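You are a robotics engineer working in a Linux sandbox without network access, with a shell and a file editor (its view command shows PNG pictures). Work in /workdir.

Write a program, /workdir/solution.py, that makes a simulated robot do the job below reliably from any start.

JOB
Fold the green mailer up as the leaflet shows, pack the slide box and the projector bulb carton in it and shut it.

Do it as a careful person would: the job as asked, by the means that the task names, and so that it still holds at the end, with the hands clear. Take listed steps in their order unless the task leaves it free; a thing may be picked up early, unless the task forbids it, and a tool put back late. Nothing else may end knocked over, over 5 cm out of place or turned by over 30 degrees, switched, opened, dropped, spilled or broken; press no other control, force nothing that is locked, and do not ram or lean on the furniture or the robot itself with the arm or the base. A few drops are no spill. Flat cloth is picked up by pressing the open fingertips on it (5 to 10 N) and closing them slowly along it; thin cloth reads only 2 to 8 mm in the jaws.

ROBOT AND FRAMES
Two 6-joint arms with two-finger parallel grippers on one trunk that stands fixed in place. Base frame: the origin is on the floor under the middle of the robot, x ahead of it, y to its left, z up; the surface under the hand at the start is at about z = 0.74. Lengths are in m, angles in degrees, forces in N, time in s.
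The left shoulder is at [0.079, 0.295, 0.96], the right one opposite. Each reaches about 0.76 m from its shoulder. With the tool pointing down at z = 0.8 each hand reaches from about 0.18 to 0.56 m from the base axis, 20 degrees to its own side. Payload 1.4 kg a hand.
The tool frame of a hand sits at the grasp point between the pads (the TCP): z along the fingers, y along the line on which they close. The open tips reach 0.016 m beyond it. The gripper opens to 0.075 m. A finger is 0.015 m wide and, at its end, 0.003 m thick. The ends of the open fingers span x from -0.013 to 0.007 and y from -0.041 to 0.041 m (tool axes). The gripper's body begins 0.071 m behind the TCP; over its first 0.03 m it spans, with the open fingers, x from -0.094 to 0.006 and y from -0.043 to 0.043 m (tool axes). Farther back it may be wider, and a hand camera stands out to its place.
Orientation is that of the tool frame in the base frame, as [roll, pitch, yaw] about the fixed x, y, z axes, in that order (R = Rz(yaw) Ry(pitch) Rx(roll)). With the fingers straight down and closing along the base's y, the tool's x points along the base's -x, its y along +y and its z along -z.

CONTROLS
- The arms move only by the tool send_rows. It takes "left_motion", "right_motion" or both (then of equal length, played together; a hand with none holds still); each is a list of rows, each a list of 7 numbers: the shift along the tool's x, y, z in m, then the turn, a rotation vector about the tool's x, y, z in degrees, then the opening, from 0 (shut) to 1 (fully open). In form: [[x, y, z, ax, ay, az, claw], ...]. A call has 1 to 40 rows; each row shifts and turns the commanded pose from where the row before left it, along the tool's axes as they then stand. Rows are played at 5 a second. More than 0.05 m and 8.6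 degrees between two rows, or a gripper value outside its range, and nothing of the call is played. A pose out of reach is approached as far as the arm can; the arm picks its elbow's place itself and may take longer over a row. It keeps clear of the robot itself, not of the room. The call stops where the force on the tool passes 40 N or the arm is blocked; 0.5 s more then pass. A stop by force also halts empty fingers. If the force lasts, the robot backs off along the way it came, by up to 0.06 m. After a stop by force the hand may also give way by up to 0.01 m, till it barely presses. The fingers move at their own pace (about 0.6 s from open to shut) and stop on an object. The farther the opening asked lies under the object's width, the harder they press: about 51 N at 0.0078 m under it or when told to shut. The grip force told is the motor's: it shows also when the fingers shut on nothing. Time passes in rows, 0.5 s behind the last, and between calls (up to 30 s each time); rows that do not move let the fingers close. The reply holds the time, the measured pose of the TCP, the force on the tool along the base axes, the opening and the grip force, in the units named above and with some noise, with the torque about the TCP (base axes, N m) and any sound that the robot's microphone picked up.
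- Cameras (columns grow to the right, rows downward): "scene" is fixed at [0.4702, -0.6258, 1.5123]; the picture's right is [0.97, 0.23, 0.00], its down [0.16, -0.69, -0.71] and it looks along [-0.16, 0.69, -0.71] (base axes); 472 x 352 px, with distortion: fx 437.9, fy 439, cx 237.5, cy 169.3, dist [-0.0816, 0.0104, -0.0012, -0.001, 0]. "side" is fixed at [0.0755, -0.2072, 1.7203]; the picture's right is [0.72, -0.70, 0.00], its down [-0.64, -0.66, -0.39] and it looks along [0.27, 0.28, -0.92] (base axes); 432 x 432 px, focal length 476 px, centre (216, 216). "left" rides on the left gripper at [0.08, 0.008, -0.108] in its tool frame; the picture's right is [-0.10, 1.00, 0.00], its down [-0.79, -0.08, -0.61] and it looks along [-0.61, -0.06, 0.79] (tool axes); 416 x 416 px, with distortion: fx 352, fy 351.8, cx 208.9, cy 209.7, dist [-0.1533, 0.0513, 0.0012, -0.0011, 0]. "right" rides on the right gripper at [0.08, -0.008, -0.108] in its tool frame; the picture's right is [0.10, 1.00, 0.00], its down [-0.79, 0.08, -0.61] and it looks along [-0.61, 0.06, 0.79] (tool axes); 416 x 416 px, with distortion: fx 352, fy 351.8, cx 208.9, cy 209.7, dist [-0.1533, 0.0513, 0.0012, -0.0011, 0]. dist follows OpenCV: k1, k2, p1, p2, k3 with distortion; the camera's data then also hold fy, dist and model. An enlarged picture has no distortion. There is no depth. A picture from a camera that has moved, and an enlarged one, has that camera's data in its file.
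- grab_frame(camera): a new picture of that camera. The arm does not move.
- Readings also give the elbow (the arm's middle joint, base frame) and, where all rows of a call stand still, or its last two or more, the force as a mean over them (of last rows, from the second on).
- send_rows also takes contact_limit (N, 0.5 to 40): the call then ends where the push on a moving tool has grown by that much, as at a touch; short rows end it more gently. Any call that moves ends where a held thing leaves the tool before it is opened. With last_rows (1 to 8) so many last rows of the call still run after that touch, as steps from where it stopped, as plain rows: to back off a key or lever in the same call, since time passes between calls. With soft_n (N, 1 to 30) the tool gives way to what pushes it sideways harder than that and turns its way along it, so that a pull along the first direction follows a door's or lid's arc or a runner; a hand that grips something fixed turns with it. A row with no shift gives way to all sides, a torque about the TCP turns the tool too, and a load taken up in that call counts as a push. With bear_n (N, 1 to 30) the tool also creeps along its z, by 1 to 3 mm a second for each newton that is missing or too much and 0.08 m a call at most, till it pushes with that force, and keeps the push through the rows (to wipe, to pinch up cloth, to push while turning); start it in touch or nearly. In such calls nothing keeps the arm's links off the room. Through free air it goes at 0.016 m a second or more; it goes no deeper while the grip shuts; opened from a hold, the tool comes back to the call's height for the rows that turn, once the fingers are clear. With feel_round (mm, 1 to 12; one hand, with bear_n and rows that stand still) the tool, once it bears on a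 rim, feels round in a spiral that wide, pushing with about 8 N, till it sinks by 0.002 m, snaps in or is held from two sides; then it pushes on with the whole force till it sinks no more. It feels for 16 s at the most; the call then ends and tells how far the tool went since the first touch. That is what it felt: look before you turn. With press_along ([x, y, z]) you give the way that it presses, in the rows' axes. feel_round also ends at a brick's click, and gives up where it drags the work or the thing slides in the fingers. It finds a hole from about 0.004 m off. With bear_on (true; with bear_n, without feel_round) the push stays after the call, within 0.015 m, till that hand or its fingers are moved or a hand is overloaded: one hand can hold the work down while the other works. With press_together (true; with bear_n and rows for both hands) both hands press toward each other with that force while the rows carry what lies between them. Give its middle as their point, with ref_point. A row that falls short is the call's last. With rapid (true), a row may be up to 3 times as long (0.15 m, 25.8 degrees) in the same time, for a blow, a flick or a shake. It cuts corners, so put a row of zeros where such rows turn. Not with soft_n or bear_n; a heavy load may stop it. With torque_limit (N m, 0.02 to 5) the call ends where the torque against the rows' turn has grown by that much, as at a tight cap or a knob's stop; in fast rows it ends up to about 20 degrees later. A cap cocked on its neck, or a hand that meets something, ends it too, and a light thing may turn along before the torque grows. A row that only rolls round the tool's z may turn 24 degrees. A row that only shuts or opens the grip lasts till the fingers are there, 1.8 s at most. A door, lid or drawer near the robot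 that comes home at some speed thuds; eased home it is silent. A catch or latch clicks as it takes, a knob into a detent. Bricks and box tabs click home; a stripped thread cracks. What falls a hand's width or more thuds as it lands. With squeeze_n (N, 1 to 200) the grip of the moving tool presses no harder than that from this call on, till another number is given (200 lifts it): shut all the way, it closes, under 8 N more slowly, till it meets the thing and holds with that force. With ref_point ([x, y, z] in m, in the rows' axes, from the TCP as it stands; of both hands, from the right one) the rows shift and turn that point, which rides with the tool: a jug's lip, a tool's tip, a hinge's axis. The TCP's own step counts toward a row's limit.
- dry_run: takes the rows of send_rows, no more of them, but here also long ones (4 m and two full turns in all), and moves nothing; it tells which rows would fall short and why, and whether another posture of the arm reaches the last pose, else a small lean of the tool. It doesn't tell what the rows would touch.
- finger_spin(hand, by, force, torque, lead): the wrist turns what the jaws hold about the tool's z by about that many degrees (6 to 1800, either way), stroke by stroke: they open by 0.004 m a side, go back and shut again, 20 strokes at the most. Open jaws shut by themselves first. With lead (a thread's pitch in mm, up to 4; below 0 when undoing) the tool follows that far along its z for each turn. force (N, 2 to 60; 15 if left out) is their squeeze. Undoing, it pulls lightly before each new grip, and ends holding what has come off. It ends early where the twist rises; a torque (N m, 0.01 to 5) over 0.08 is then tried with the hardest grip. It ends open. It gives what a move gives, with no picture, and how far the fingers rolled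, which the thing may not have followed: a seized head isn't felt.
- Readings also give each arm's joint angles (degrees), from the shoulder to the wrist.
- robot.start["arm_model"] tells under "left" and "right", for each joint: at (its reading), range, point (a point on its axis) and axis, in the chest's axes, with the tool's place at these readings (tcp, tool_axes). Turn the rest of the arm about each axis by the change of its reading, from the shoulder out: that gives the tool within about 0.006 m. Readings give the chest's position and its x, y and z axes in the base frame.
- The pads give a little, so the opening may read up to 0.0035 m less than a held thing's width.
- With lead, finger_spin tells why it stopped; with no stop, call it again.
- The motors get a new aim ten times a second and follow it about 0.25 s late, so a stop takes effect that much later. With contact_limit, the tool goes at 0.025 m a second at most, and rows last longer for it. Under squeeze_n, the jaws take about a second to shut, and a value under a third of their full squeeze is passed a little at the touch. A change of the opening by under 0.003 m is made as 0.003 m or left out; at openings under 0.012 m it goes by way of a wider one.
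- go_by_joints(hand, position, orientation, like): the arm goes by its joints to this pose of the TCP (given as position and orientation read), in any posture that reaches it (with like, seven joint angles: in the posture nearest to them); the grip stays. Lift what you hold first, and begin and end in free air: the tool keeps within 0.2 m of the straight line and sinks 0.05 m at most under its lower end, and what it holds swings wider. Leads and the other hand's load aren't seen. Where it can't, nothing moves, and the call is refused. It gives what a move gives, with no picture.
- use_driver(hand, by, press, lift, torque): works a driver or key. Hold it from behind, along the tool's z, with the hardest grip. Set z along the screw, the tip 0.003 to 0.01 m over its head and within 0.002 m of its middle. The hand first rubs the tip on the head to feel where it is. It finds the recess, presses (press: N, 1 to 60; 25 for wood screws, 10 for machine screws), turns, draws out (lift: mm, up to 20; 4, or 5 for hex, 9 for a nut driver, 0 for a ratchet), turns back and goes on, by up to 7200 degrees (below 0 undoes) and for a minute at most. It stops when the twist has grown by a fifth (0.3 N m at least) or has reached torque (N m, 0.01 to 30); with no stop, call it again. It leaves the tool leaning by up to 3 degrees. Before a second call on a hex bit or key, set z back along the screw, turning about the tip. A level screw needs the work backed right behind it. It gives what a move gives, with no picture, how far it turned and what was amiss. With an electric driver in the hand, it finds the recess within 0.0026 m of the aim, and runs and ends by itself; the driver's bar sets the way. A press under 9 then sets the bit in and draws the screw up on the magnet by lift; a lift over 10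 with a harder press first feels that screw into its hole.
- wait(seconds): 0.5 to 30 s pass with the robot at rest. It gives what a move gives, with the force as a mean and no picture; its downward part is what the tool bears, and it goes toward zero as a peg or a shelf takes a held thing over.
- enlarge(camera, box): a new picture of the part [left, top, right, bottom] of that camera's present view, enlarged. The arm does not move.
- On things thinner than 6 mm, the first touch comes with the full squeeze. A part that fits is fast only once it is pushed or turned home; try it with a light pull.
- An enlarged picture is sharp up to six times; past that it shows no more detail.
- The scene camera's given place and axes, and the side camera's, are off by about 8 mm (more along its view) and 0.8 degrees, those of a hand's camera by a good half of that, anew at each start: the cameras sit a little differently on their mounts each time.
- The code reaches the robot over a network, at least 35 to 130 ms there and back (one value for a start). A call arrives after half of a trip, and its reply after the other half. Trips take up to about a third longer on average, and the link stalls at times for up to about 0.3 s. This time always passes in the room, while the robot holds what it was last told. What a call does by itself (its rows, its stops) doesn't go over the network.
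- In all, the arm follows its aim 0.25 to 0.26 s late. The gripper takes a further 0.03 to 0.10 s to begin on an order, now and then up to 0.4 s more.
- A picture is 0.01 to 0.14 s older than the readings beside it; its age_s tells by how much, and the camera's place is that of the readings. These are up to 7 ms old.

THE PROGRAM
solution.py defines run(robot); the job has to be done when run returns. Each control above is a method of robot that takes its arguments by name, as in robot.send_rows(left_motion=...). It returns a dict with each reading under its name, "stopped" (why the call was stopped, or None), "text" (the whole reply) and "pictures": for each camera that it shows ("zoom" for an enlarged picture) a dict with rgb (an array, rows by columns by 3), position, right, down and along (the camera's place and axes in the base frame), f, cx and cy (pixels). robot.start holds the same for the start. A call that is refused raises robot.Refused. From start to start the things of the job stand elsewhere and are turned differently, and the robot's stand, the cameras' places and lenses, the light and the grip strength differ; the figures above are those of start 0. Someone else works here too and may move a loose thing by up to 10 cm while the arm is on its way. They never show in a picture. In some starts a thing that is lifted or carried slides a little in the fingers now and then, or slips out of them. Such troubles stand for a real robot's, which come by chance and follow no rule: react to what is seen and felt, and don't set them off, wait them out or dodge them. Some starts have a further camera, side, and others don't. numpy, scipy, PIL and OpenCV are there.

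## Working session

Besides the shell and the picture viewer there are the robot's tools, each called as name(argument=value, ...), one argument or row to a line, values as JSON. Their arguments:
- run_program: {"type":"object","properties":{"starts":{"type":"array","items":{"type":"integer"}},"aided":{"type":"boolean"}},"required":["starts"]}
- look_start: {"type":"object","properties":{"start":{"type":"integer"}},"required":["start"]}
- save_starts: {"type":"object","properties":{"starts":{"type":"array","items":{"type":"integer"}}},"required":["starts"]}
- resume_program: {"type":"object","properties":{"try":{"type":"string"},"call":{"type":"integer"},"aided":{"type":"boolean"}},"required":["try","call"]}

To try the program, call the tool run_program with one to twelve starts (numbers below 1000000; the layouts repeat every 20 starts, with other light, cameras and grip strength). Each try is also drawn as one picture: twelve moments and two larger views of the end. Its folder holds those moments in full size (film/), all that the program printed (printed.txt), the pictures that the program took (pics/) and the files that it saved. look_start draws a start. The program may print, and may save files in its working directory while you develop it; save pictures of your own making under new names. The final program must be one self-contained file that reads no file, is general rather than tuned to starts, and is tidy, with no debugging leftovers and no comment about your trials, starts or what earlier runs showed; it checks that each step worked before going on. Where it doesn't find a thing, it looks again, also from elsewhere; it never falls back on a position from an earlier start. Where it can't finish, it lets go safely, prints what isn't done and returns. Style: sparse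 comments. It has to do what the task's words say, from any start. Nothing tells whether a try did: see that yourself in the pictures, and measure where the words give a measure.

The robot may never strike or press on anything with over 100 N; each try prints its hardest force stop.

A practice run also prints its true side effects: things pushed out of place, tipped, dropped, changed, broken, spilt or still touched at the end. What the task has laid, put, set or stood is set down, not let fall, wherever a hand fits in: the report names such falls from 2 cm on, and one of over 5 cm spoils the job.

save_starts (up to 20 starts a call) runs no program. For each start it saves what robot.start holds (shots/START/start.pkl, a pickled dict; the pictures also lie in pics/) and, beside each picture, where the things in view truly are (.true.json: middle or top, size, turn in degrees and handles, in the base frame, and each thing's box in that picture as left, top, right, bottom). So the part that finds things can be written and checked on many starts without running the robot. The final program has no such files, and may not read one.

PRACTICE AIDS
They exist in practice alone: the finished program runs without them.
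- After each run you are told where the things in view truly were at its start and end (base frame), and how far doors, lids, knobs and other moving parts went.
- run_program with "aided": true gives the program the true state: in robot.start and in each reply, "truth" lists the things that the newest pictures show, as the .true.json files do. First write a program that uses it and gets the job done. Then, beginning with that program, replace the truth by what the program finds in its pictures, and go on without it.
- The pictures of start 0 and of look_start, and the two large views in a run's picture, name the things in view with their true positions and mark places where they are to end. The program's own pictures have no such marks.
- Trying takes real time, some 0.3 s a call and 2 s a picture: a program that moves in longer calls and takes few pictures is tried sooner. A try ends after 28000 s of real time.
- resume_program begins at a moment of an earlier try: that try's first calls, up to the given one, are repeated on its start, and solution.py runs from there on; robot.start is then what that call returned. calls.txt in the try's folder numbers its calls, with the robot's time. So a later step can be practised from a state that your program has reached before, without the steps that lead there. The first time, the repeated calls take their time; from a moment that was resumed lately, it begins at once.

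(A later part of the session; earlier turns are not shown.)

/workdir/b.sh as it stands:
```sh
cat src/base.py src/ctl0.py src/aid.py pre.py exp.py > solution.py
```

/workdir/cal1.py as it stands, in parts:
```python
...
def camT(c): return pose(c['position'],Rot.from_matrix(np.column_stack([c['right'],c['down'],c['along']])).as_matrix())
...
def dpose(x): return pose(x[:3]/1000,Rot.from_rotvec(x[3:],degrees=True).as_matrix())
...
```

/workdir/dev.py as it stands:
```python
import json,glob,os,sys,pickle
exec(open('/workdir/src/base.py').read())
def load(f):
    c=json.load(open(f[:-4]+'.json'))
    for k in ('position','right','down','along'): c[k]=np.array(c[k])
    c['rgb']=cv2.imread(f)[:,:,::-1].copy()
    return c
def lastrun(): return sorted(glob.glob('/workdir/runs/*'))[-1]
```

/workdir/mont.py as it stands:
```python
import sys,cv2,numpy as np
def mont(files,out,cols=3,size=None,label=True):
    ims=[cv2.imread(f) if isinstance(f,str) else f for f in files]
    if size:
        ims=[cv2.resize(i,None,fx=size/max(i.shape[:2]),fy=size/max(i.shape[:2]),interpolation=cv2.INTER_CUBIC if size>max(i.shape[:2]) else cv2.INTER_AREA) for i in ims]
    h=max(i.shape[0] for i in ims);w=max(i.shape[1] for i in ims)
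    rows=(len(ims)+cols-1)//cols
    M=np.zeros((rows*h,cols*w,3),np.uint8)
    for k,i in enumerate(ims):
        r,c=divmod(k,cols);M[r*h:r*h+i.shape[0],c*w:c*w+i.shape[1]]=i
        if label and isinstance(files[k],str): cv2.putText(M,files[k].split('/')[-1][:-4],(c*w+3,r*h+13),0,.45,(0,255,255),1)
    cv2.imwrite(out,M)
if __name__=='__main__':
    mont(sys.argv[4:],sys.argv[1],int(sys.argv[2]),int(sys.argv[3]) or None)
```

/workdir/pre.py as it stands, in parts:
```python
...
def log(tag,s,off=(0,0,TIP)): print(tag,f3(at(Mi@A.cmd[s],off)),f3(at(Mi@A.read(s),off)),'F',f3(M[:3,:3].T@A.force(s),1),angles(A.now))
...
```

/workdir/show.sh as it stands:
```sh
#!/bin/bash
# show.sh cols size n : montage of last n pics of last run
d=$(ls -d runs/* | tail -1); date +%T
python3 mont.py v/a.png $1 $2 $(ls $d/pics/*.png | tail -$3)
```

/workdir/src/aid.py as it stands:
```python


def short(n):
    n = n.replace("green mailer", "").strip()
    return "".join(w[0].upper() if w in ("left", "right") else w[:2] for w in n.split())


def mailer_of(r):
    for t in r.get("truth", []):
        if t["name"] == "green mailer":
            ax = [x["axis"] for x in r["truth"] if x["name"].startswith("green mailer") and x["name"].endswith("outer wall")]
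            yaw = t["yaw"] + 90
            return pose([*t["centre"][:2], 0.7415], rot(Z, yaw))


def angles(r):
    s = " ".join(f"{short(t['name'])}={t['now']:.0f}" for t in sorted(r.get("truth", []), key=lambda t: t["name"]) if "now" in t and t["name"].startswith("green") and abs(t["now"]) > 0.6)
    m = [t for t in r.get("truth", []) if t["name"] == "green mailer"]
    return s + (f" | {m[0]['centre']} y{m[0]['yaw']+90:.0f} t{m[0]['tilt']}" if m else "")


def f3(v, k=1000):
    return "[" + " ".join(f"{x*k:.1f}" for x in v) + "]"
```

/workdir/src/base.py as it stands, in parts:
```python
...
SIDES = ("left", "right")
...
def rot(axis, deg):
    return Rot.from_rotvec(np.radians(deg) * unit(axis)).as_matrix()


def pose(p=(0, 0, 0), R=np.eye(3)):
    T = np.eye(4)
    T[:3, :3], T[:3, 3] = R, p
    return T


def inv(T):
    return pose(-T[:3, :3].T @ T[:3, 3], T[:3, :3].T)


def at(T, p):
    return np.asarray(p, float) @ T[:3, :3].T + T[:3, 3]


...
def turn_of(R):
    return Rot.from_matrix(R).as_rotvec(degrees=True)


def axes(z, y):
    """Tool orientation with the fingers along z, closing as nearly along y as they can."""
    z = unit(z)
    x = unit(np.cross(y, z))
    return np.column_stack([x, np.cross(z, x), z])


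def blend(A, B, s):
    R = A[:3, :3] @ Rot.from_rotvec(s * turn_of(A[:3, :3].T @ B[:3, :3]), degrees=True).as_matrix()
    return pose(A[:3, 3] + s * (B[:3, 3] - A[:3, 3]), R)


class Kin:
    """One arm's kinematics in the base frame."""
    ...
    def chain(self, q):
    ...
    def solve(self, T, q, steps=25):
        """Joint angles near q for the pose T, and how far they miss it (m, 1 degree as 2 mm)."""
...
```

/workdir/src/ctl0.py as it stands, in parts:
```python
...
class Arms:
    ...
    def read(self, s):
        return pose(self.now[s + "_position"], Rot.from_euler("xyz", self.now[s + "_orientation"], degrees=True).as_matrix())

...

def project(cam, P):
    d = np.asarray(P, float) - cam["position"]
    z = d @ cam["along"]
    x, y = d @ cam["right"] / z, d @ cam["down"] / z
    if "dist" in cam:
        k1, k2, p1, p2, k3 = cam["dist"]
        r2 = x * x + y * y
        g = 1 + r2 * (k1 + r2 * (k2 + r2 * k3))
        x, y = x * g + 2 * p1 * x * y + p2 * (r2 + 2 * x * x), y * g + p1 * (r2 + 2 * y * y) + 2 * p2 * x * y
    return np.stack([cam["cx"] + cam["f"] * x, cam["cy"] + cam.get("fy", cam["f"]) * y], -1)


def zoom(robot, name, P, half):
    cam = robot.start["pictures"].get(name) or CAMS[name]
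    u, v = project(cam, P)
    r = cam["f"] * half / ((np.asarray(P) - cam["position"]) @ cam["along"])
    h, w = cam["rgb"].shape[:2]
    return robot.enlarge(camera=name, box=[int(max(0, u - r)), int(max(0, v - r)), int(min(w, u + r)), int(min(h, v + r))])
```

View /workdir/v/a.png

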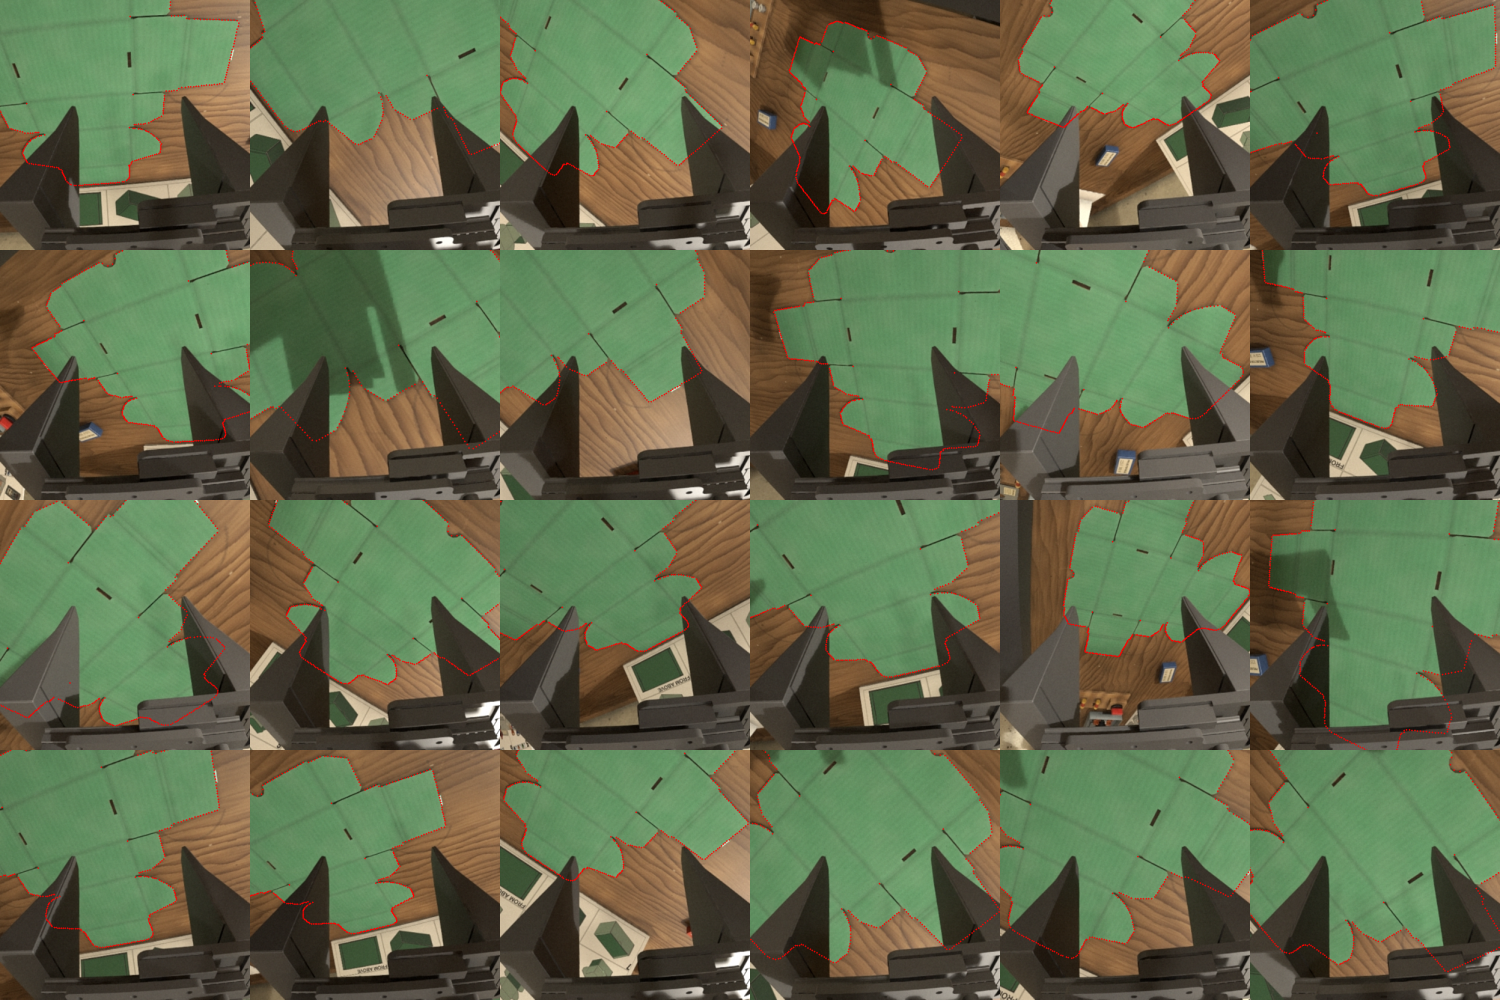

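```bash
cd /workdir; cat > cal2.py <<'E'
from cal1 import *
np.set_printoptions(precision=2,suppress=True,linewidth=200)
def rd(r,s): return pose(r[s+'_position'],Rot.from_euler('xyz',r[s+'_orientation'],degrees=True).as_matrix())
def jq(r,s): return np.array(r[s+'_joint angles'])[[0,1,3,4,5,6]]
def err(D): return np.r_[D[:3,3]*1000,turn_of(D[:3,:3])]
def grav(K,q):
    F,p,a=K.chain(q)
    ms=[(1.2,(p[1]+p[2])/2,1),(1.0,(p[2]+p[3])/2,2),(.5,p[4],3),(.4,p[5],4),(.7,at(F,[-.04,0,-.08]),5)]
    return np.array([sum(a[j]@np.cross(c-p[j],[0,0,-9.81*m]) for m,c,k in ms if k>=j) for j in range(6)])
if __name__=='__main__':
 for run in sys.argv[1:]:
  st,out=pickle.load(open(f'v/cal_{run}.pkl','rb'))
  for s in SIDES:
    K=Kin(st['arm_model'][s],pose([0,0,.96])); E=[o for o in out if o[0]==s]
    fk=np.array([err(inv(K.chain(jq(o[2],s))[0])@rd(o[2],s)) for o in E]); print(run,s,'fk-read',fk.mean(0),fk.std(0))
    mount=inv(rd(E[0][2],s))@camT(E[0][2]['pic'][1])
    d=np.array([err(inv(rd(o[2],s))@o[3]@inv(mount)) for o in E]); print(' true-read',d.mean(0),d.std(0))
    G=np.array([grav(K,jq(o[2],s)) for o in E])
    def resid(x,mode):
        R=[]
        for o,g in zip(E,G):
            q=jq(o[2],s); dq=x[:6]+mode[0]*x[12:18]*g+mode[1]*x[18:24]*np.tanh(g/.05)
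            T=dpose(np.r_[x[24:26],0,0,0,x[26]*.1])@K.chain(q+dq)[0]@inv(K.chain(q)[0])@rd(o[2],s)@mount@dpose(x[6:12])
            e=err(inv(T@inv(mount))@o[3]@inv(mount)); R.append(e*[1,1,1,4,4,4])
        return np.r_[np.ravel(R),x[:6]/3,x[6:9]/4,x[9:12]/.4,x[12:18]/2,x[18:24]/2,x[24:27]*2]
    for mode in ((0,0),(1,0),(1,1)):
        o=least_squares(resid,np.zeros(27),args=(mode,),loss='soft_l1'); r=o.fun[:len(E)*6].reshape(-1,6)/[1,1,1,4,4,4]
        print('  ',mode,'rms',r.std(0),'off',o.x[:6],'mount',o.x[6:12],'\n        flex',o.x[12:18],'lash',o.x[18:24])
E
python3 cal2.py 011_start15 011_start18
```

```text
011_start15 left fk-read [-0.04  0.04 -0.02 -0.01 -0.02 -0.02] [0.2  0.17 0.2  0.05 0.06 0.04]
 true-read [-2.32  1.02 -2.03  0.66 -1.14  2.37] [1.89 1.7  1.07 0.53 0.46 0.47]
   (0, 0) rms [0.96 1.23 0.73 0.21 0.23 0.25] off [ 0.08 -0.28  0.74 -1.53 -0.18 -2.03] mount [ 0.69  2.88 -1.49 -0.56 -0.02  0.01] 
        flex [-0.  0.  0. -0.  0.  0.] lash [-0. -0.  0.  0. -0. -0.]
   (1, 0) rms [0.82 1.02 0.53 0.16 0.18 0.19] off [ 0.19 -0.82 -0.3  -1.71  0.03 -1.91] mount [ 1.18  3.56 -1.49 -0.57 -0.07 -0.05] 
        flex [-0.    0.04  0.25  0.28 -0.78  0.67] lash [-0. -0. -0. -0.  0. -0.]
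   (1, 1) rms [0.8  0.98 0.54 0.17 0.17 0.17] off [ 0.22 -0.5  -0.13 -1.68 -0.07 -1.78] mount [ 1.24  3.46 -1.48 -0.62 -0.08 -0.06] 
        flex [-0.    0.04  0.21  0.18 -1.21  0.05] lash [ 0.   -0.22 -0.06  0.08  0.21  1.19]
011_start15 right fk-read [-0.04 -0.16  0.    0.02 -0.    0.02] [0.23 0.24 0.21 0.05 0.04 0.05]
 true-read [-1.16  7.08  6.45 -2.61 -0.77 -2.1 ] [3.47 3.47 2.5  0.82 1.84 0.74]
   (0, 0) rms [1.04 0.89 0.74 0.15 0.18 0.22] off [-0.93 -0.14  0.79 -3.04 -2.22 -2.28] mount [ 4.89 -0.46  7.69 -0.48  0.04 -0.09] 
        flex [ 0. -0.  0.  0. -0.  0.] lash [-0. -0.  0. -0. -0. -0.]
   (1, 0) rms [1.09 0.55 0.61 0.12 0.15 0.17] off [-0.86 -0.89 -0.84 -3.22 -2.08 -2.18] mount [ 4.78 -0.45  7.9  -0.42  0.09 -0.06] 
        flex [ 0.    0.05  0.37  0.19 -0.28  0.68] lash [-0. -0.  0. -0.  0. -0.]
   (1, 1) rms [1.   0.55 0.64 0.13 0.13 0.13] off [-0.81 -0.56 -0.29 -3.3  -2.21 -2.  ] mount [ 4.67 -0.41  7.76 -0.45  0.11 -0.04] 
        flex [-0.    0.04  0.29  0.01 -0.63  0.05] lash [-0.   -0.25 -0.13  0.19  0.22  1.28]
011_start18 left fk-read [ 0.02 -0.01 -0.09  0.01 -0.01 -0.  ] [0.15 0.22 0.28 0.06 0.04 0.04]
 true-read [-3.34  2.03  4.91 -4.13 -1.59  2.33] [2.88 2.39 2.67 1.36 2.36 0.48]
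   (0, 0) rms [1.4  1.37 0.92 0.21 0.18 0.21] off [ 0.5   0.44 -0.03  1.4   4.34 -1.96] mount [-5.24  1.29 -1.67  0.35  0.4   0.68] 
        flex [ 0. -0.  0. -0.  0. -0.] lash [-0.  0.  0. -0. -0.  0.]
   (1, 0) rms [1.08 0.93 0.8  0.19 0.15 0.2 ] off [ 0.7   1.1  -3.26  1.38  4.57 -1.82] mount [-4.55  1.99 -1.93  0.33  0.37  0.56] 
        flex [ 0.   -0.04  0.53  0.2  -0.73  0.53] lash [-0. -0.  0.  0.  0.  0.]
   (1, 1) rms [1.09 0.85 0.83 0.18 0.15 0.18] off [ 0.74  0.82 -2.3   1.36  4.54 -1.7 ] mount [-4.52  2.01 -1.97  0.3   0.35  0.53] 
        flex [-0.   -0.04  0.51  0.14 -1.08  0.04] lash [-0.    0.36 -0.89  0.1   0.16  0.93]
011_start18 right fk-read [ 0.04 -0.03 -0.03 -0.    0.01 -0.01] [0.15 0.18 0.21 0.05 0.04 0.06]
 true-read [-3.3   0.51  2.08  0.98 -1.58 -1.21] [0.98 1.21 0.8  0.78 0.65 0.21]
   (0, 0) rms [0.92 0.94 0.73 0.16 0.12 0.14] off [ 0.44 -0.55  1.15 -1.29  1.19 -0.61] mount [ 2.18  1.45  1.72 -0.83 -0.35 -0.36] 
        flex [ 0.  0. -0.  0. -0. -0.] lash [-0.  0. -0. -0.  0.  0.]
   (1, 0) rms [0.88 0.88 0.46 0.13 0.11 0.13] off [ 0.46 -1.07  0.71 -1.42  1.32 -0.58] mount [ 2.03  1.55  1.59 -0.81 -0.29 -0.3 ] 
        flex [-0.    0.06  0.11  0.31 -0.55  0.03] lash [ 0.  0. -0. -0. -0.  0.]
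   (1, 1) rms [0.85 0.77 0.45 0.12 0.11 0.13] off [ 0.46 -0.78  0.53 -1.47  1.18 -0.57] mount [ 1.98  1.53  1.64 -0.79 -0.29 -0.31] 
        flex [ 0.    0.06  0.1   0.19 -0.88  0.01] lash [-0.   -0.34  0.23  0.1   0.25  0.12]
```

```bash
cd /workdir; cat > t1.py <<'E'
from cal2 import *
d='runs/004_start0/pics/'
def rect(f,T,e1,e2,r1,r2,off,s=.00025):
    c=load(f); u,v=np.meshgrid(np.arange(*r1,s),np.arange(*r2,s))
    P=at(T,u[...,None]*e1+v[...,None]*e2+off); uv=project(c,P).astype(np.float32)
    im=cv2.remap(c['rgb'],uv[...,0],uv[...,1],cv2.INTER_CUBIC)[:,:,::-1].copy()
    im=(255*(im/255.)**.6).astype(np.uint8)
    for k in range(-20,20):
        x=int((k*.01-r1[0])/s); y=int((k*.01-r2[0])/s); col=(0,0,255) if k==0 else (255,255,255)
        if 0<=x<im.shape[1]: im[::4,x]=col
        if 0<=y<im.shape[0]: im[y,::4]=col
    return im
T1=pose([0.3589,-0.2438,0.9614],Rot.from_euler('xyz',[-144.2,-2.4,-176.8],degrees=True).as_matrix())
T2=pose([0.3598,-0.244,0.9615],Rot.from_euler('xyz',[-176.5,36.4,95.1],degrees=True).as_matrix())
a=rect(d+'014_zoom.png',T1,X,Z,(-.11,.02),(-.09,.03),-.008*Y); b=rect(d+'021_zoom.png',T2,Y,Z,(-.075,.075),(-.09,.03),0*X)
cv2.imwrite('v/a.png',np.hstack([a,b]))
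# stiffness
rows=[]
for run in ('009_start18','010_start18','011_start18','011_start15'):
    L=pickle.load(open(f'runs/{run}/log.pkl','rb')); st=pickle.load(open('shots/18/start.pkl','rb'))
    for e in L:
        if isinstance(e,dict): continue
        cmd,r=e
        for s in SIDES:
            K=Kin(st['arm_model'][s],pose([0,0,.96])); q=jq(r,s); q,_=K.solve(rd(r,s),q); qc,_=K.solve(cmd[s],q); F,p,ax=K.chain(q)
            f=np.array(r[s+'_contact_force']); t=np.array(r[s+'_wrist_torque'])
            tau=np.cross(ax,F[:3,3]-p)@f+ax@t
            rows.append((q-qc,tau,np.linalg.norm(f)))
dq=np.array([r[0] for r in rows]); tau=np.array([r[1] for r in rows]); fn=np.array([r[2] for r in rows])
for j in range(6):
    k=np.polyfit(np.radians(dq[:,j]),tau[:,j],1); print(j,k,np.std(tau[:,j]-np.polyval(k,np.radians(dq[:,j]))),'free dq',dq[fn<4,j].mean(),dq[fn<4,j].std(),np.abs(dq[:,j]).max())
E
python3 t1.py
```

```text
0 [50.15  0.03] 0.21990312174253038 free dq -0.06507505173047415 0.19061208633857124 2.406982188996164
1 [41.46  0.09] 0.4291127656305912 free dq -0.13986637373889757 0.4191325124834949 2.119225616002325
2 [22.65 -0.01] 0.42109675859423157 free dq 0.2375630454088087 0.39603560146117045 1.739957956772571
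3 [10.71  0.07] 0.29994602992605685 free dq -0.1190392946684924 0.42396379251746835 4.14910041046106
4 [11.65  0.01] 0.11956960178168152 free dq -0.007956389825534779 0.4629788377820227 6.8084928149564945
5 [7.03 0.  ] 0.059383588191375326 free dq -0.05318301767077367 0.3276669574812834 2.794144599750396
```

View /workdir/v/a.png

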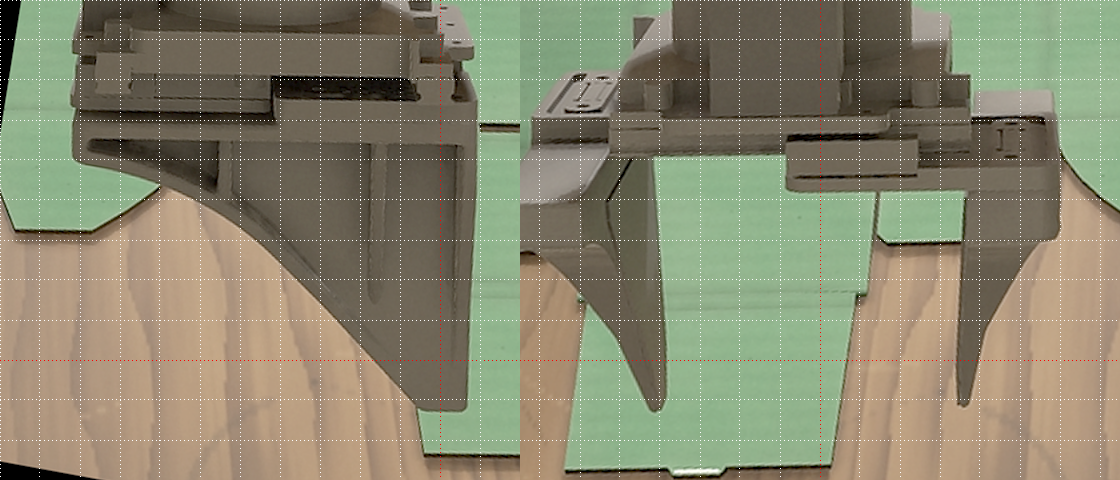

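```bash
cd /workdir; cat > cal3.py <<'E'
from cal2 import *
D=[]
for run in sys.argv[1:]:
  st,out=pickle.load(open(f'v/cal_{run}.pkl','rb'))
  for s in SIDES:
    K=Kin(st['arm_model'][s],pose([0,0,.96])); E=[o for o in out if o[0]==s]
    mount=inv(rd(E[0][2],s))@camT(E[0][2]['pic'][1]); rows=[]
    for k,o in enumerate(E[1:]):
        q=jq(o[2],s); Tr=rd(o[2],s); F,p,a=K.chain(q)
        qb,_=K.solve(blend(E[k][1],o[1],.93),q); qc,_=K.solve(o[1],q)
        Tc=Tr@mount; Dl=inv(Tc)@o[3]; y=err(Dl)
        J=np.vstack([(np.cross(a,Tc[:3,3]-p)@Tc[:3,:3]).T*1000*np.pi/180,(a@Tc[:3,:3]).T])
        rows.append((y,J,grav(K,q),np.tanh((qc-qb)/.3),q-qc,o[6]*.3**2,Tc,q))
    D.append((run,s,rows))
def solve(feats,verbose=True):
    nf=sum(len(f[1]) for f in feats); n=len(D)*12+nf+3*len(D)//2; A=[];b=[];raw=[]
    for i,(run,s,rows) in enumerate(D):
        for r in rows:
            y,J=r[:2]; a=np.zeros((6,n)); a[:,i*12:i*12+6]=J; a[:,i*12+6:i*12+12]=np.eye(6); k=len(D)*12
            for f,js in feats:
                for j in js: a[:,k]=J[:,j]*f(r)[j]; k+=1
            Tc=r[6]; k+=3*(i//2); a[:3,k:k+2]=Tc[:2,:3].T; a[:3,k+2]=Tc[:3,:3].T@np.cross(Z,Tc[:3,3]-[.32,0,0])*17.45; a[3:,k+2]=Tc[2,:3]
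            C=r[5]+J@np.diag([.08,.08,.08,.12,.12,.12])**2@J.T+np.diag([.2,.2,.2,.04,.04,.04])**2; W=np.linalg.inv(np.linalg.cholesky(C))
            A.append(W@a);b.append(W@y);raw.append((a,y))
    pri=np.r_[np.tile([1/3]*6+[1/4]*3+[1/.5]*3,len(D)),[.3]*nf,np.tile([2,2,4],len(D)//2)]
    x=np.linalg.lstsq(np.vstack(A+[np.diag(pri)]),np.r_[np.ravel(b),np.zeros(n)],rcond=None)[0]
    res=np.array([y-a@x for a,y in raw]); tip=res[:,:3]+np.cross(np.radians(res[:,3:]),[0,-20,145])
    print('chi',np.mean((np.vstack(A)@x-np.ravel(b))**2).round(2),'rms',res.std(0),'tip',tip.std(0),'coef',x[len(D)*12:len(D)*12+nf])
    return x
g=lambda r:r[2]
solve([])
solve([(g,[1,2,3,4,5])])
solve([(g,[1,2,3]),(lambda r:r[3],range(6))])
solve([(g,[1,2,3]),(lambda r:r[4],range(6))])
x=solve([(g,[1,2,3,4]),(lambda r:np.tanh(r[2]/.05),[3,4,5]),(lambda r:r[3],range(6))])
for i in range(len(D)): print(D[i][:2],x[i*12:i*12+12])
print(np.array([r[2] for r in D[0][2]]).mean(0),np.array([r[2] for r in D[0][2]]).std(0))
E
python3 cal3.py 011_start15 011_start18
```

```text
chi 2.43 rms [1.14 1.1  1.07 0.2  0.29 0.15] tip [1.22 1.16 1.08] coef []
chi 2.08 rms [1.11 1.08 0.94 0.18 0.2  0.13] tip [1.05 1.09 0.94] coef [ 0.01  0.16  0.33 -0.8  12.38]
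chi 1.96 rms [1.05 1.04 0.92 0.17 0.23 0.13] tip [1.03 1.01 0.92] coef [ 0.01  0.17  0.33 -0.11 -0.09 -0.13 -0.08  0.02 -0.04]
chi 2.15 rms [1.11 1.06 0.98 0.17 0.23 0.14] tip [1.05 1.03 0.98] coef [ 0.01  0.16  0.36  0.33  0.1   0.17  0.14 -0.11  0.08]
chi 1.73 rms [1.02 1.02 0.85 0.18 0.19 0.11] tip [0.92 1.03 0.84] coef [ 0.01  0.14  0.08 -1.18  0.19  0.11  0.99 -0.1  -0.08 -0.14 -0.09 -0.06 -0.03]
('011_start15', 'left') [-0.48 -0.23 -0.2  -1.67  0.03 -1.7   1.6   3.53 -1.3  -0.62 -0.08 -0.06]
('011_start15', 'right') [-0.08 -0.4   0.32 -3.32 -1.88 -1.98  4.7   0.08  7.04 -0.45  0.23 -0.07]
('011_start18', 'left') [ 0.79  0.66 -1.38  1.45  4.72 -1.29 -4.66  2.49 -0.79  0.31  0.25  0.45]
('011_start18', 'right') [ 1.26 -0.4   0.   -1.4   1.35 -0.2   2.65  1.56  2.25 -0.82 -0.24 -0.3 ]
[ 0.    8.56  5.15  0.26  0.18 -0.01] [0.   2.08 0.54 0.37 0.16 0.01]
```

```bash
cd /workdir; cat >> cal3.py <<'E'
x=solve([(g,[1,2,3])])
for i in range(len(D)): print(D[i][:2],x[i*12:i*12+12].round(2).tolist())
E
python3 cal3.py 011_start15 011_start18 | tail -5
cat > src/arms.py <<'E'


STIFF = np.array([80.0, 80, 80, 10, 10, 10])
FLEX = np.array([0, 0.01, 0.16, 0.33, 0, 0])
FULL = 0.075


class Arm:
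    """One arm: turns true poses into commands and readings into true poses."""

    def __init__(self, side, start):
        self.side = side
        self.sign = 1 if side == "left" else -1
        self.kin = Kin(start["arm_model"][side], pose(start["chest position"]))
        self.offset = np.zeros(6)
        self.mount = np.eye(4)
        self.update(start)
        self.cmd, self.aim_q = self.read, self.q
        self.aim = self.true()
        self.gap = self.opening
        self.push = np.zeros(3)

    def update(self, r):
        s = self.side
        self.read = pose(r[s + "_position"], Rot.from_euler("xyz", r[s + "_orientation"], degrees=True).as_matrix())
        self.q = self.kin.solve(self.read, np.array(r[s + "_joint angles"])[[0, 1, 3, 4, 5, 6]], 3)[0]
        self.force = np.array(r.get(s + "_mean force", r[s + "_contact_force"]))
        self.opening = r[s + "_finger_gap"]

    def torques(self, q, push):
        """Joint torques from the arm's weight, and from a push at the fingertips."""
        F, p, a = self.kin.chain(q)
        centres = np.array([p[0], (p[1] + p[2]) / 2, (p[2] + p[3]) / 2, p[4], p[5], at(F, [-0.04, 0, -0.08])])
        weights = 9.81 * np.array([0, 1.2, 1.0, 0.5, 0.4, 0.7])
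        moment = np.cumsum((weights[:, None] * centres)[::-1], 0)[::-1] - np.cumsum(weights[::-1])[::-1, None] * p
        return (a * np.cross(moment, -Z)).sum(1), np.cross(a, at(F, [0, 0, 0.012]) - p) @ push

    def true(self, q=None, offset=None):
        q = self.q if q is None else q
        return self.kin.chain(q + (self.offset if offset is None else offset) + FLEX * self.torques(q, np.zeros(3))[0])[0]

    def command(self, T, push):
        q, miss = self.kin.solve(T, self.aim_q)
        self.aim_q = q
        weight, load = self.torques(q, push)
        return self.kin.chain(q - self.offset - FLEX * (weight - load) + np.degrees(load / STIFF))[0], miss


class Goal:
    def __init__(self, T=None, gap=None, push=None, tip=(0, 0, 0)):
        self.T, self.gap, self.push, self.tip = T, gap, push, np.array(tip, float)


LOG = []


class Arms:
    def __init__(self, robot):
        self.robot = robot
        self.now = robot.start
        self.arm = {s: Arm(s, robot.start) for s in SIDES}

    def __getitem__(self, side):
        return self.arm[side]

    def take(self, reply):
        self.now = reply
        for a in self.arm.values():
            a.update(reply)

    def go(self, step=0.03, turn=8.0, hold=0, left=None, right=None, **options):
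        paths = {s: p if isinstance(p, list) else [p] for s, p in zip(SIDES, (left, right)) if p is not None}
        rows = {s: [] for s in paths}
        for k in range(max(map(len, paths.values()))):
            goals = {s: p[k] if k < len(p) else Goal() for s, p in paths.items()}
            n = 1
            for s, g in goals.items():
                if g.T is not None:
                    A = self[s].aim
                    n = max(n, np.linalg.norm(at(g.T, g.tip) - at(A, g.tip)) / step, np.linalg.norm(turn_of(A[:3, :3].T @ g.T[:3, :3])) / turn)
            n = int(np.ceil(n - 1e-6))
            for s, g in goals.items():
                a = self[s]
                tip = pose(g.tip)
                A, B = a.aim @ tip, (a.aim if g.T is None else g.T) @ tip
                gap0, gap1 = a.gap, a.gap if g.gap is None else g.gap
                push0, push1 = a.push, a.push if g.push is None else np.array(g.push, float)
                for f in np.arange(1, n + 1) / n:
                    a.aim, a.gap, a.push = blend(A, B, f) @ inv(tip), gap0 + f * (gap1 - gap0), push0 + f * (push1 - push0)
                    C, miss = a.command(a.aim, a.push)
                    if miss > 0.002:
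                        print("MISS", s, round(miss, 4), a.aim_q.round())
                    D = inv(a.cmd) @ C
                    rows[s].append([*map(float, D[:3, 3]), *map(float, turn_of(D[:3, :3])), float(np.clip(a.gap / FULL, 0, 1))])
                    a.cmd = C
        for s in rows:
            rows[s] += [[0.0] * 6 + rows[s][-1][6:]] * hold
        big = max(max(np.linalg.norm(r[:3]) / 0.049, np.linalg.norm(r[3:6]) / 8.5) for rs in rows.values() for r in rs)
        if big > 1:
            options = dict(options, rapid=True)
        for i in range(0, len(next(iter(rows.values()))), 40):
            self.take(self.robot.send_rows(**{s + "_motion": r[i:i + 40] for s, r in rows.items()}, **options))
            LOG.append(({s: self[s].cmd.copy() for s in SIDES}, {k: v for k, v in self.now.items() if k != "pictures"}))
            if "short" in self.now["text"]:
                print("SHORT", [l for l in self.now["text"].split("\n") if "short" in l])
            if self.now["stopped"]:
                print("STOP", self.now["stopped"])
                for s in rows:
                    a = self[s]
                    a.cmd, a.aim, a.aim_q, a.push = a.read, a.true(), a.q, np.zeros(3)
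                return self.now["stopped"]
E
python3 - <<'E'
s=open('/workdir/src/ctl0.py').read()
open('/workdir/src/cam0.py','w').write('\n\n'+s[s.index('def project'):])
E
cat > pre.py <<'E'


import pickle
CAL={18:{'left':OFFL,'right':OFFR}}
def setup(robot,start=18):
    global A,M,Mi,RB,CAMS
    RB=robot; CAMS=pickle.load(open(f'/workdir/shots/{start}/start.pkl','rb'))['pictures']
    if 'arm_model' not in robot.start:
        st=pickle.load(open(f'/workdir/shots/{start}/start.pkl','rb')); robot.start['arm_model']=st['arm_model']
    A=Arms(robot); M=mailer_of(robot.start); Mi=inv(M)
    for s in SIDES: A[s].offset=np.array(CAL[start][s]); A[s].aim=A[s].true()
def relocate():
    global M,Mi
    m=mailer_of(A.now)
    if m is not None: M=m; Mi=inv(M)
TIP=np.array([0,0,0.016])
def G(p,R,tip=TIP,gap=None,push=(0,0,0)):
    return Goal(M@pose(np.array(p)/1000-R@np.array(tip),R),gap,M[:3,:3]@np.array(push,float),tip)
def log(tag,s,off=TIP): print(tag,f3(at(Mi@A[s].aim,off)),f3(at(Mi@A[s].true(),off)),'F',f3(M[:3,:3].T@A[s].force,1),angles(A.now))
def look(p=(0,120,30),h=.15,cam='scene'): return zoom(RB,cam,at(M,np.array(p)/1000),h)
def tilt(d,deg): return -Z*np.cos(np.radians(deg))+np.array(d)*np.sin(np.radians(deg))
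def ang(n): 
    v=[t['now'] for t in A.now['truth'] if t['name']=='green mailer '+n]
    return v[0] if v else float('nan')
def run(robot):
    try: main(robot)
    finally: pickle.dump(LOG,open('log.pkl','wb'))
E
python3 cal3.py 011_start15 011_start18 | tail -2 > v/c.txt; python3 - <<'E'
l=[eval(x[x.index('['):])[:6] for x in open('/workdir/v/c.txt')]
s=open('/workdir/pre.py').read().replace('OFFL',str(l[0])).replace('OFFR',str(l[1])); open('/workdir/pre.py','w').write(s)
E
echo 'cat src/base.py src/model.py src/arms.py src/cam0.py src/aid.py pre.py exp.py > solution.py' > b.sh
cat > exp.py <<'E'
def main(robot):
    setup(robot)
    Rr=axes(tilt(Y,35),Y)
    gap=.04; off=np.array([.006,gap/2+.001,.016])
    def ori(t,yaw,lean): return rot(X,-t)@rot(Y,-lean)@rot(Z,yaw)@axes(-Z,X)
    R0=ori(0,-14,0); R1=ori(0,-14,22); R2=ori(30,20,22)
    print('x',R0@X,'B',[ (R@[0,-gap,0]*1000).round(1) for R in (R0,R1,R2)])
    def mv(ps,push=(0,0,0),**k): A.go(left=[G(p,R,off,gap,push) for p,R in ps],**k)
    A.go(left=G([30,228,100],R0,off,gap),right=G([0,-55,120],Rr,gap=0))
    A.go(right=G([0,-55,10],Rr)); A.go(right=[G([0,-55,1.5],Rr),G([0,-55,1.5],Rr,push=(0,0,-12))],step=.005,hold=2); log('hold','right')
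    relocate()
    def arc(r,a): return [30,83+r*np.cos(np.radians(a)),r*np.sin(np.radians(a))]
    mv([([30,226,10],R0)]);mv([([30,226,-1.5],R0)],(0,0,-2),step=.005,hold=2); log('down','left',off)
    mv([([30,218,-1.5],R0)],(0,-4,-1.5),step=.003); log('in','left',off)
    zm=lambda:robot.grab_frame(camera='left')
    zm()
    mv([([30,216,24],R0)],(0,-3,0),step=.006); log('up','left',off); zm()
    mv([([30,216,24],R1)],(0,-3,0),turn=5); log('lean','left',off); zm()
    mv([([30,216,24],ori(15,0,22)),([30,216,24],R2)],(0,-3,0),turn=5); log('yaw','left',off); zm()
    off=off*[1,-1,1]
    for r,a in ((110,15),(100,25),(90,35),(80,45),(70,55),(60,65)):
        mv([(arc(r,a)-np.array([40,0,0]),R2)],step=.006); log(f'a{a}','left',off)
        if ang('left outer wall')<1: return
    zm()
    mv([([0,190,20],R2)]); log('back','left',off)
    A.take(robot.wait(seconds=5)); log('5s','left',off)
    look((0,120,50),.15,'side')
    R=axes(tilt(-Y,60),Y);gap=0;off=TIP
    mv([([25,190,20],R)]); 
    for a in (50,70,90,110,130):
        mv([(arc(50,a-10),R),(arc(50,a),R)],step=.008); log(f'b{a}','left',off)
        if ang('left outer wall')<2: return
        mv([(arc(50,a-20),R),([25,140,20],R)],step=.01); log(f'  rel','left',off)
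    A.take(robot.wait(seconds=10)); log('10s','left',off)
    look((0,120,50),.15,'side')
E
sh b.sh; python3 - <<'E'
exec(open('/workdir/src/base.py').read())
def ori(t,yaw,lean): return rot(X,-t)@rot(Y,-lean)@rot(Z,yaw)@axes(-Z,X)
for R in (ori(0,-14,0),ori(0,-14,22),ori(30,20,22)): print((R@X).round(2),(R@Z).round(2),(R@[0,-40,0]).round(1))
E
```

```text
chi 2.27 rms [1.12 1.09 1.03 0.17 0.24 0.14] tip [1.06 1.07 1.04] coef [0.01 0.16 0.35]
('011_start15', 'left') [-0.53, -0.36, -0.32, -1.53, -0.05, -1.85, 1.36, 3.37, -0.85, -0.49, -0.09, -0.06]
('011_start15', 'right') [-0.09, -0.51, 0.12, -3.15, -1.98, -2.06, 4.42, -0.07, 7.84, -0.39, 0.2, -0.07]
('011_start18', 'left') [0.81, 0.56, -1.57, 1.56, 4.57, -1.37, -4.48, 2.18, -0.18, 0.42, 0.33, 0.5]
('011_start18', 'right') [1.22, -0.5, -0.09, -1.26, 1.27, -0.28, 2.32, 1.5, 2.63, -0.76, -0.3, -0.29]
[0.24 0.97 0.  ] [ 0.  0. -1.] [-38.8   9.7   0. ]
[0.22 0.97 0.09] [ 0.37  0.   -0.93] [-36.    9.7 -14.5]
[-0.32  0.75 -0.58] [ 0.37 -0.46 -0.8 ] [-34.9 -18.9  -5.4]
```

```bash
cd /workdir; python3 - <<'E'
s=open('exp.py').read()
s=s.replace("rot(X,-t)@rot(Y,-lean)@rot(Z,yaw)@axes(-Z,X)","rot(Z,yaw)@rot(Y,-lean)@rot(X,-t)@axes(-Z,-X)").replace("[.006,gap/2+.001,.016]","[.006,-gap/2-.001,.016]").replace("R@[0,-gap,0]","R@[0,gap,0]")
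open('exp.py','w').write(s)
E
sh b.sh
```

```text
(no output)
```

run_program(
  starts=[18],
  aided=true,
)

```text
start 18: the program ran to its end; ended at 19 s after 14 calls; force stops 0; side effects: ml box is still touched; picture: runs/012_start18/film.png
truly, at the start (base frame, m): green mailer middle [0.336, -0.103, 0.741], turned -91.0 degrees; slide box middle [0.49, 0.253, 0.749], turned -8.0 degrees; green mailer inside top [0.34, -0.103, 0.743], turned -91.0 degrees; projector bulb carton middle [0.543, -0.367, 0.749], turned -74.0 degrees; pump strainer middle [0.375, 0.65, 0.904], turned -90.0 degrees; pump housing middle [0.384, 0.642, 0.869], turned -90.0 degrees; pump gasket middle [0.375, 0.65, 0.841], turned -90.0 degrees; scrap tray middle [0.45, 0.415, 0.754], turned -90.0 degrees; worn impeller middle [0.27, 0.46, 0.753], turned -90.0 degrees; pump motor middle [0.375, 0.65, 0.828], turned -90.0 degrees; knurled panel nut middle [0.26, -0.551, 0.755], turned -90.0 degrees; knurled panel nut middle [0.26, -0.609, 0.755], turned -90.0 degrees; cartridge fuse middle [0.321, -0.58, 0.761], turned -90.0 degrees; cartridge fuse middle [0.369, -0.58, 0.761], turned -90.0 degrees; fuse parts board middle [0.35, -0.58, 0.752], turned -90.0 degrees; main plug middle [0.44, -0.58, 0.772], turned -90.0 degrees
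truly, at the end (base frame, m): green mailer middle [0.336, -0.103, 0.741], turned -91.0 degrees; slide box middle [0.49, 0.253, 0.749], turned -8.0 degrees; green mailer inside top [0.34, -0.103, 0.743], turned -91.0 degrees; projector bulb carton middle [0.543, -0.367, 0.749], turned -74.0 degrees; green mailer left inner wall middle [0.34, 0.084, 0.742], turned to 0.5 degrees (shut 90.0, open 0.0); green mailer right outer wall middle [0.334, -0.219, 0.741], turned to 0.0 degrees (shut 90.0, open 0.0); green mailer left wall top middle [0.339, 0.049, 0.742], turned to 0.4 degrees (shut 90.0, open 0.0); green mailer right wall top middle [0.333, -0.255, 0.742], turned to -0.0 degrees (shut 90.0, open 0.0); green mailer right front ear middle [0.252, -0.204, 0.742], turned to 0.0 degrees (shut 90.0, open 0.0); green mailer right back ear middle [0.417, -0.207, 0.741], turned to 0.0 degrees (shut 90.0, open 0.0); green mailer left outer wall middle [0.338, 0.013, 0.741], turned to -0.0 degrees (shut 90.0, open 0.0); green mailer front wall middle [0.253, -0.102, 0.742], turned to 0.0 degrees (shut 90.0, open 0.0); green mailer back wall middle [0.42, -0.105, 0.741], turned to 0.0 degrees (shut 90.0, open 0.0); green mailer right inner wall middle [0.333, -0.29, 0.742], turned to -0.0 degrees (shut 90.0, open 0.0); green mailer left front ear middle [0.256, 0.001, 0.742], turned to -0.0 degrees (shut 90.0, open 0.0); green mailer left back ear middle [0.421, -0.002, 0.742], turned to -0.0 degrees (shut 90.0, open 0.0)
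truly, parts that move: green mailer left inner wall turns from 90 (shut) to 0 (open) degrees: -0 at the start, -0 to 3.7 on the way, 0.5 at the end; green mailer right outer wall turns from 90 (shut) to 0 (open) degrees: -0 at the start, -0 to -0 on the way, 0 at the end; green mailer left wall top turns from 90 (shut) to 0 (open) degrees: -0 at the start, -0 to 4.1 on the way, 0.4 at the end; green mailer right wall top turns from 90 (shut) to 0 (open) degrees: -0 at the start, -0 to -0 on the way, -0 at the end; green mailer right back ear turns from 90 (shut) to 0 (open) degrees: 0 at the start, 0 to 0 on the way, 0 at the end; green mailer right front ear turns from 90 (shut) to 0 (open) degrees: -0 at the start, -0 to -0 on the way, 0 at the end; green mailer left outer wall turns from 90 (shut) to 0 (open) degrees: -0 at the start, -0 to 5.1 on the way, -0 at the end; green mailer back wall turns from 90 (shut) to 0 (open) degrees: -0 at the start, -0 to -0 on the way, 0 at the end
x [-0.2419219  -0.97029573  0.        ] B [array([-38.8,   9.7,   0. ]), array([-36.,   9., -15.]), array([-34.9, -12.7, -15. ])]
hold [0.0 -55.0 1.5] [0.4 -59.9 -0.9] F [0.2 0.2 11.8]  | [0.336, -0.103, 0.741] y-1 t0
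down [30.0 226.0 -1.5] [26.5 228.2 -1.9] F [0.2 0.1 1.7]  | [0.336, -0.103, 0.741] y-1 t0
in [30.0 218.0 -1.5] [27.8 221.4 -0.7] F [2.4 3.9 2.1]  | [0.336, -0.103, 0.741] y-1 t0
up [30.0 216.0 24.0] [27.9 220.2 20.7] F [0.2 3.8 -0.5] Linwa=4 Louwa=5 Lwato=4 | [0.336, -0.103, 0.741] y-1 t0
lean [30.0 216.0 24.0] [35.7 203.7 31.2] F [1.6 -1.3 -0.3]  | [0.336, -0.103, 0.741] y-1 t0
MISS left 0.0111 [ 22.  26. 157. -36.  81. 118.]
MISS left 0.022 [ 22.  29. 159. -43.  81. 118.]
yaw [30.0 216.0 24.0] [23.6 199.8 31.2] F [0.1 -0.6 0.7]  | [0.336, -0.103, 0.741] y-1 t0
MISS left 0.0232 [ 23.  27. 159. -42.  81. 118.]
MISS left 0.0245 [ 24.  26. 159. -40.  81. 118.]
MISS left 0.0257 [ 24.  24. 159. -39.  82. 118.]
MISS left 0.0269 [ 25.  23. 159. -38.  82. 118.]
MISS left 0.0281 [ 26.  21. 159. -36.  83. 118.]
a15 [-10.0 189.3 28.5] [-20.2 194.3 20.9] F [0.9 0.2 -3.5]  | [0.336, -0.103, 0.741] y-1 t0
```

```bash
cd /workdir; ./show.sh 4 340 7
```

```text
20:25:41
```

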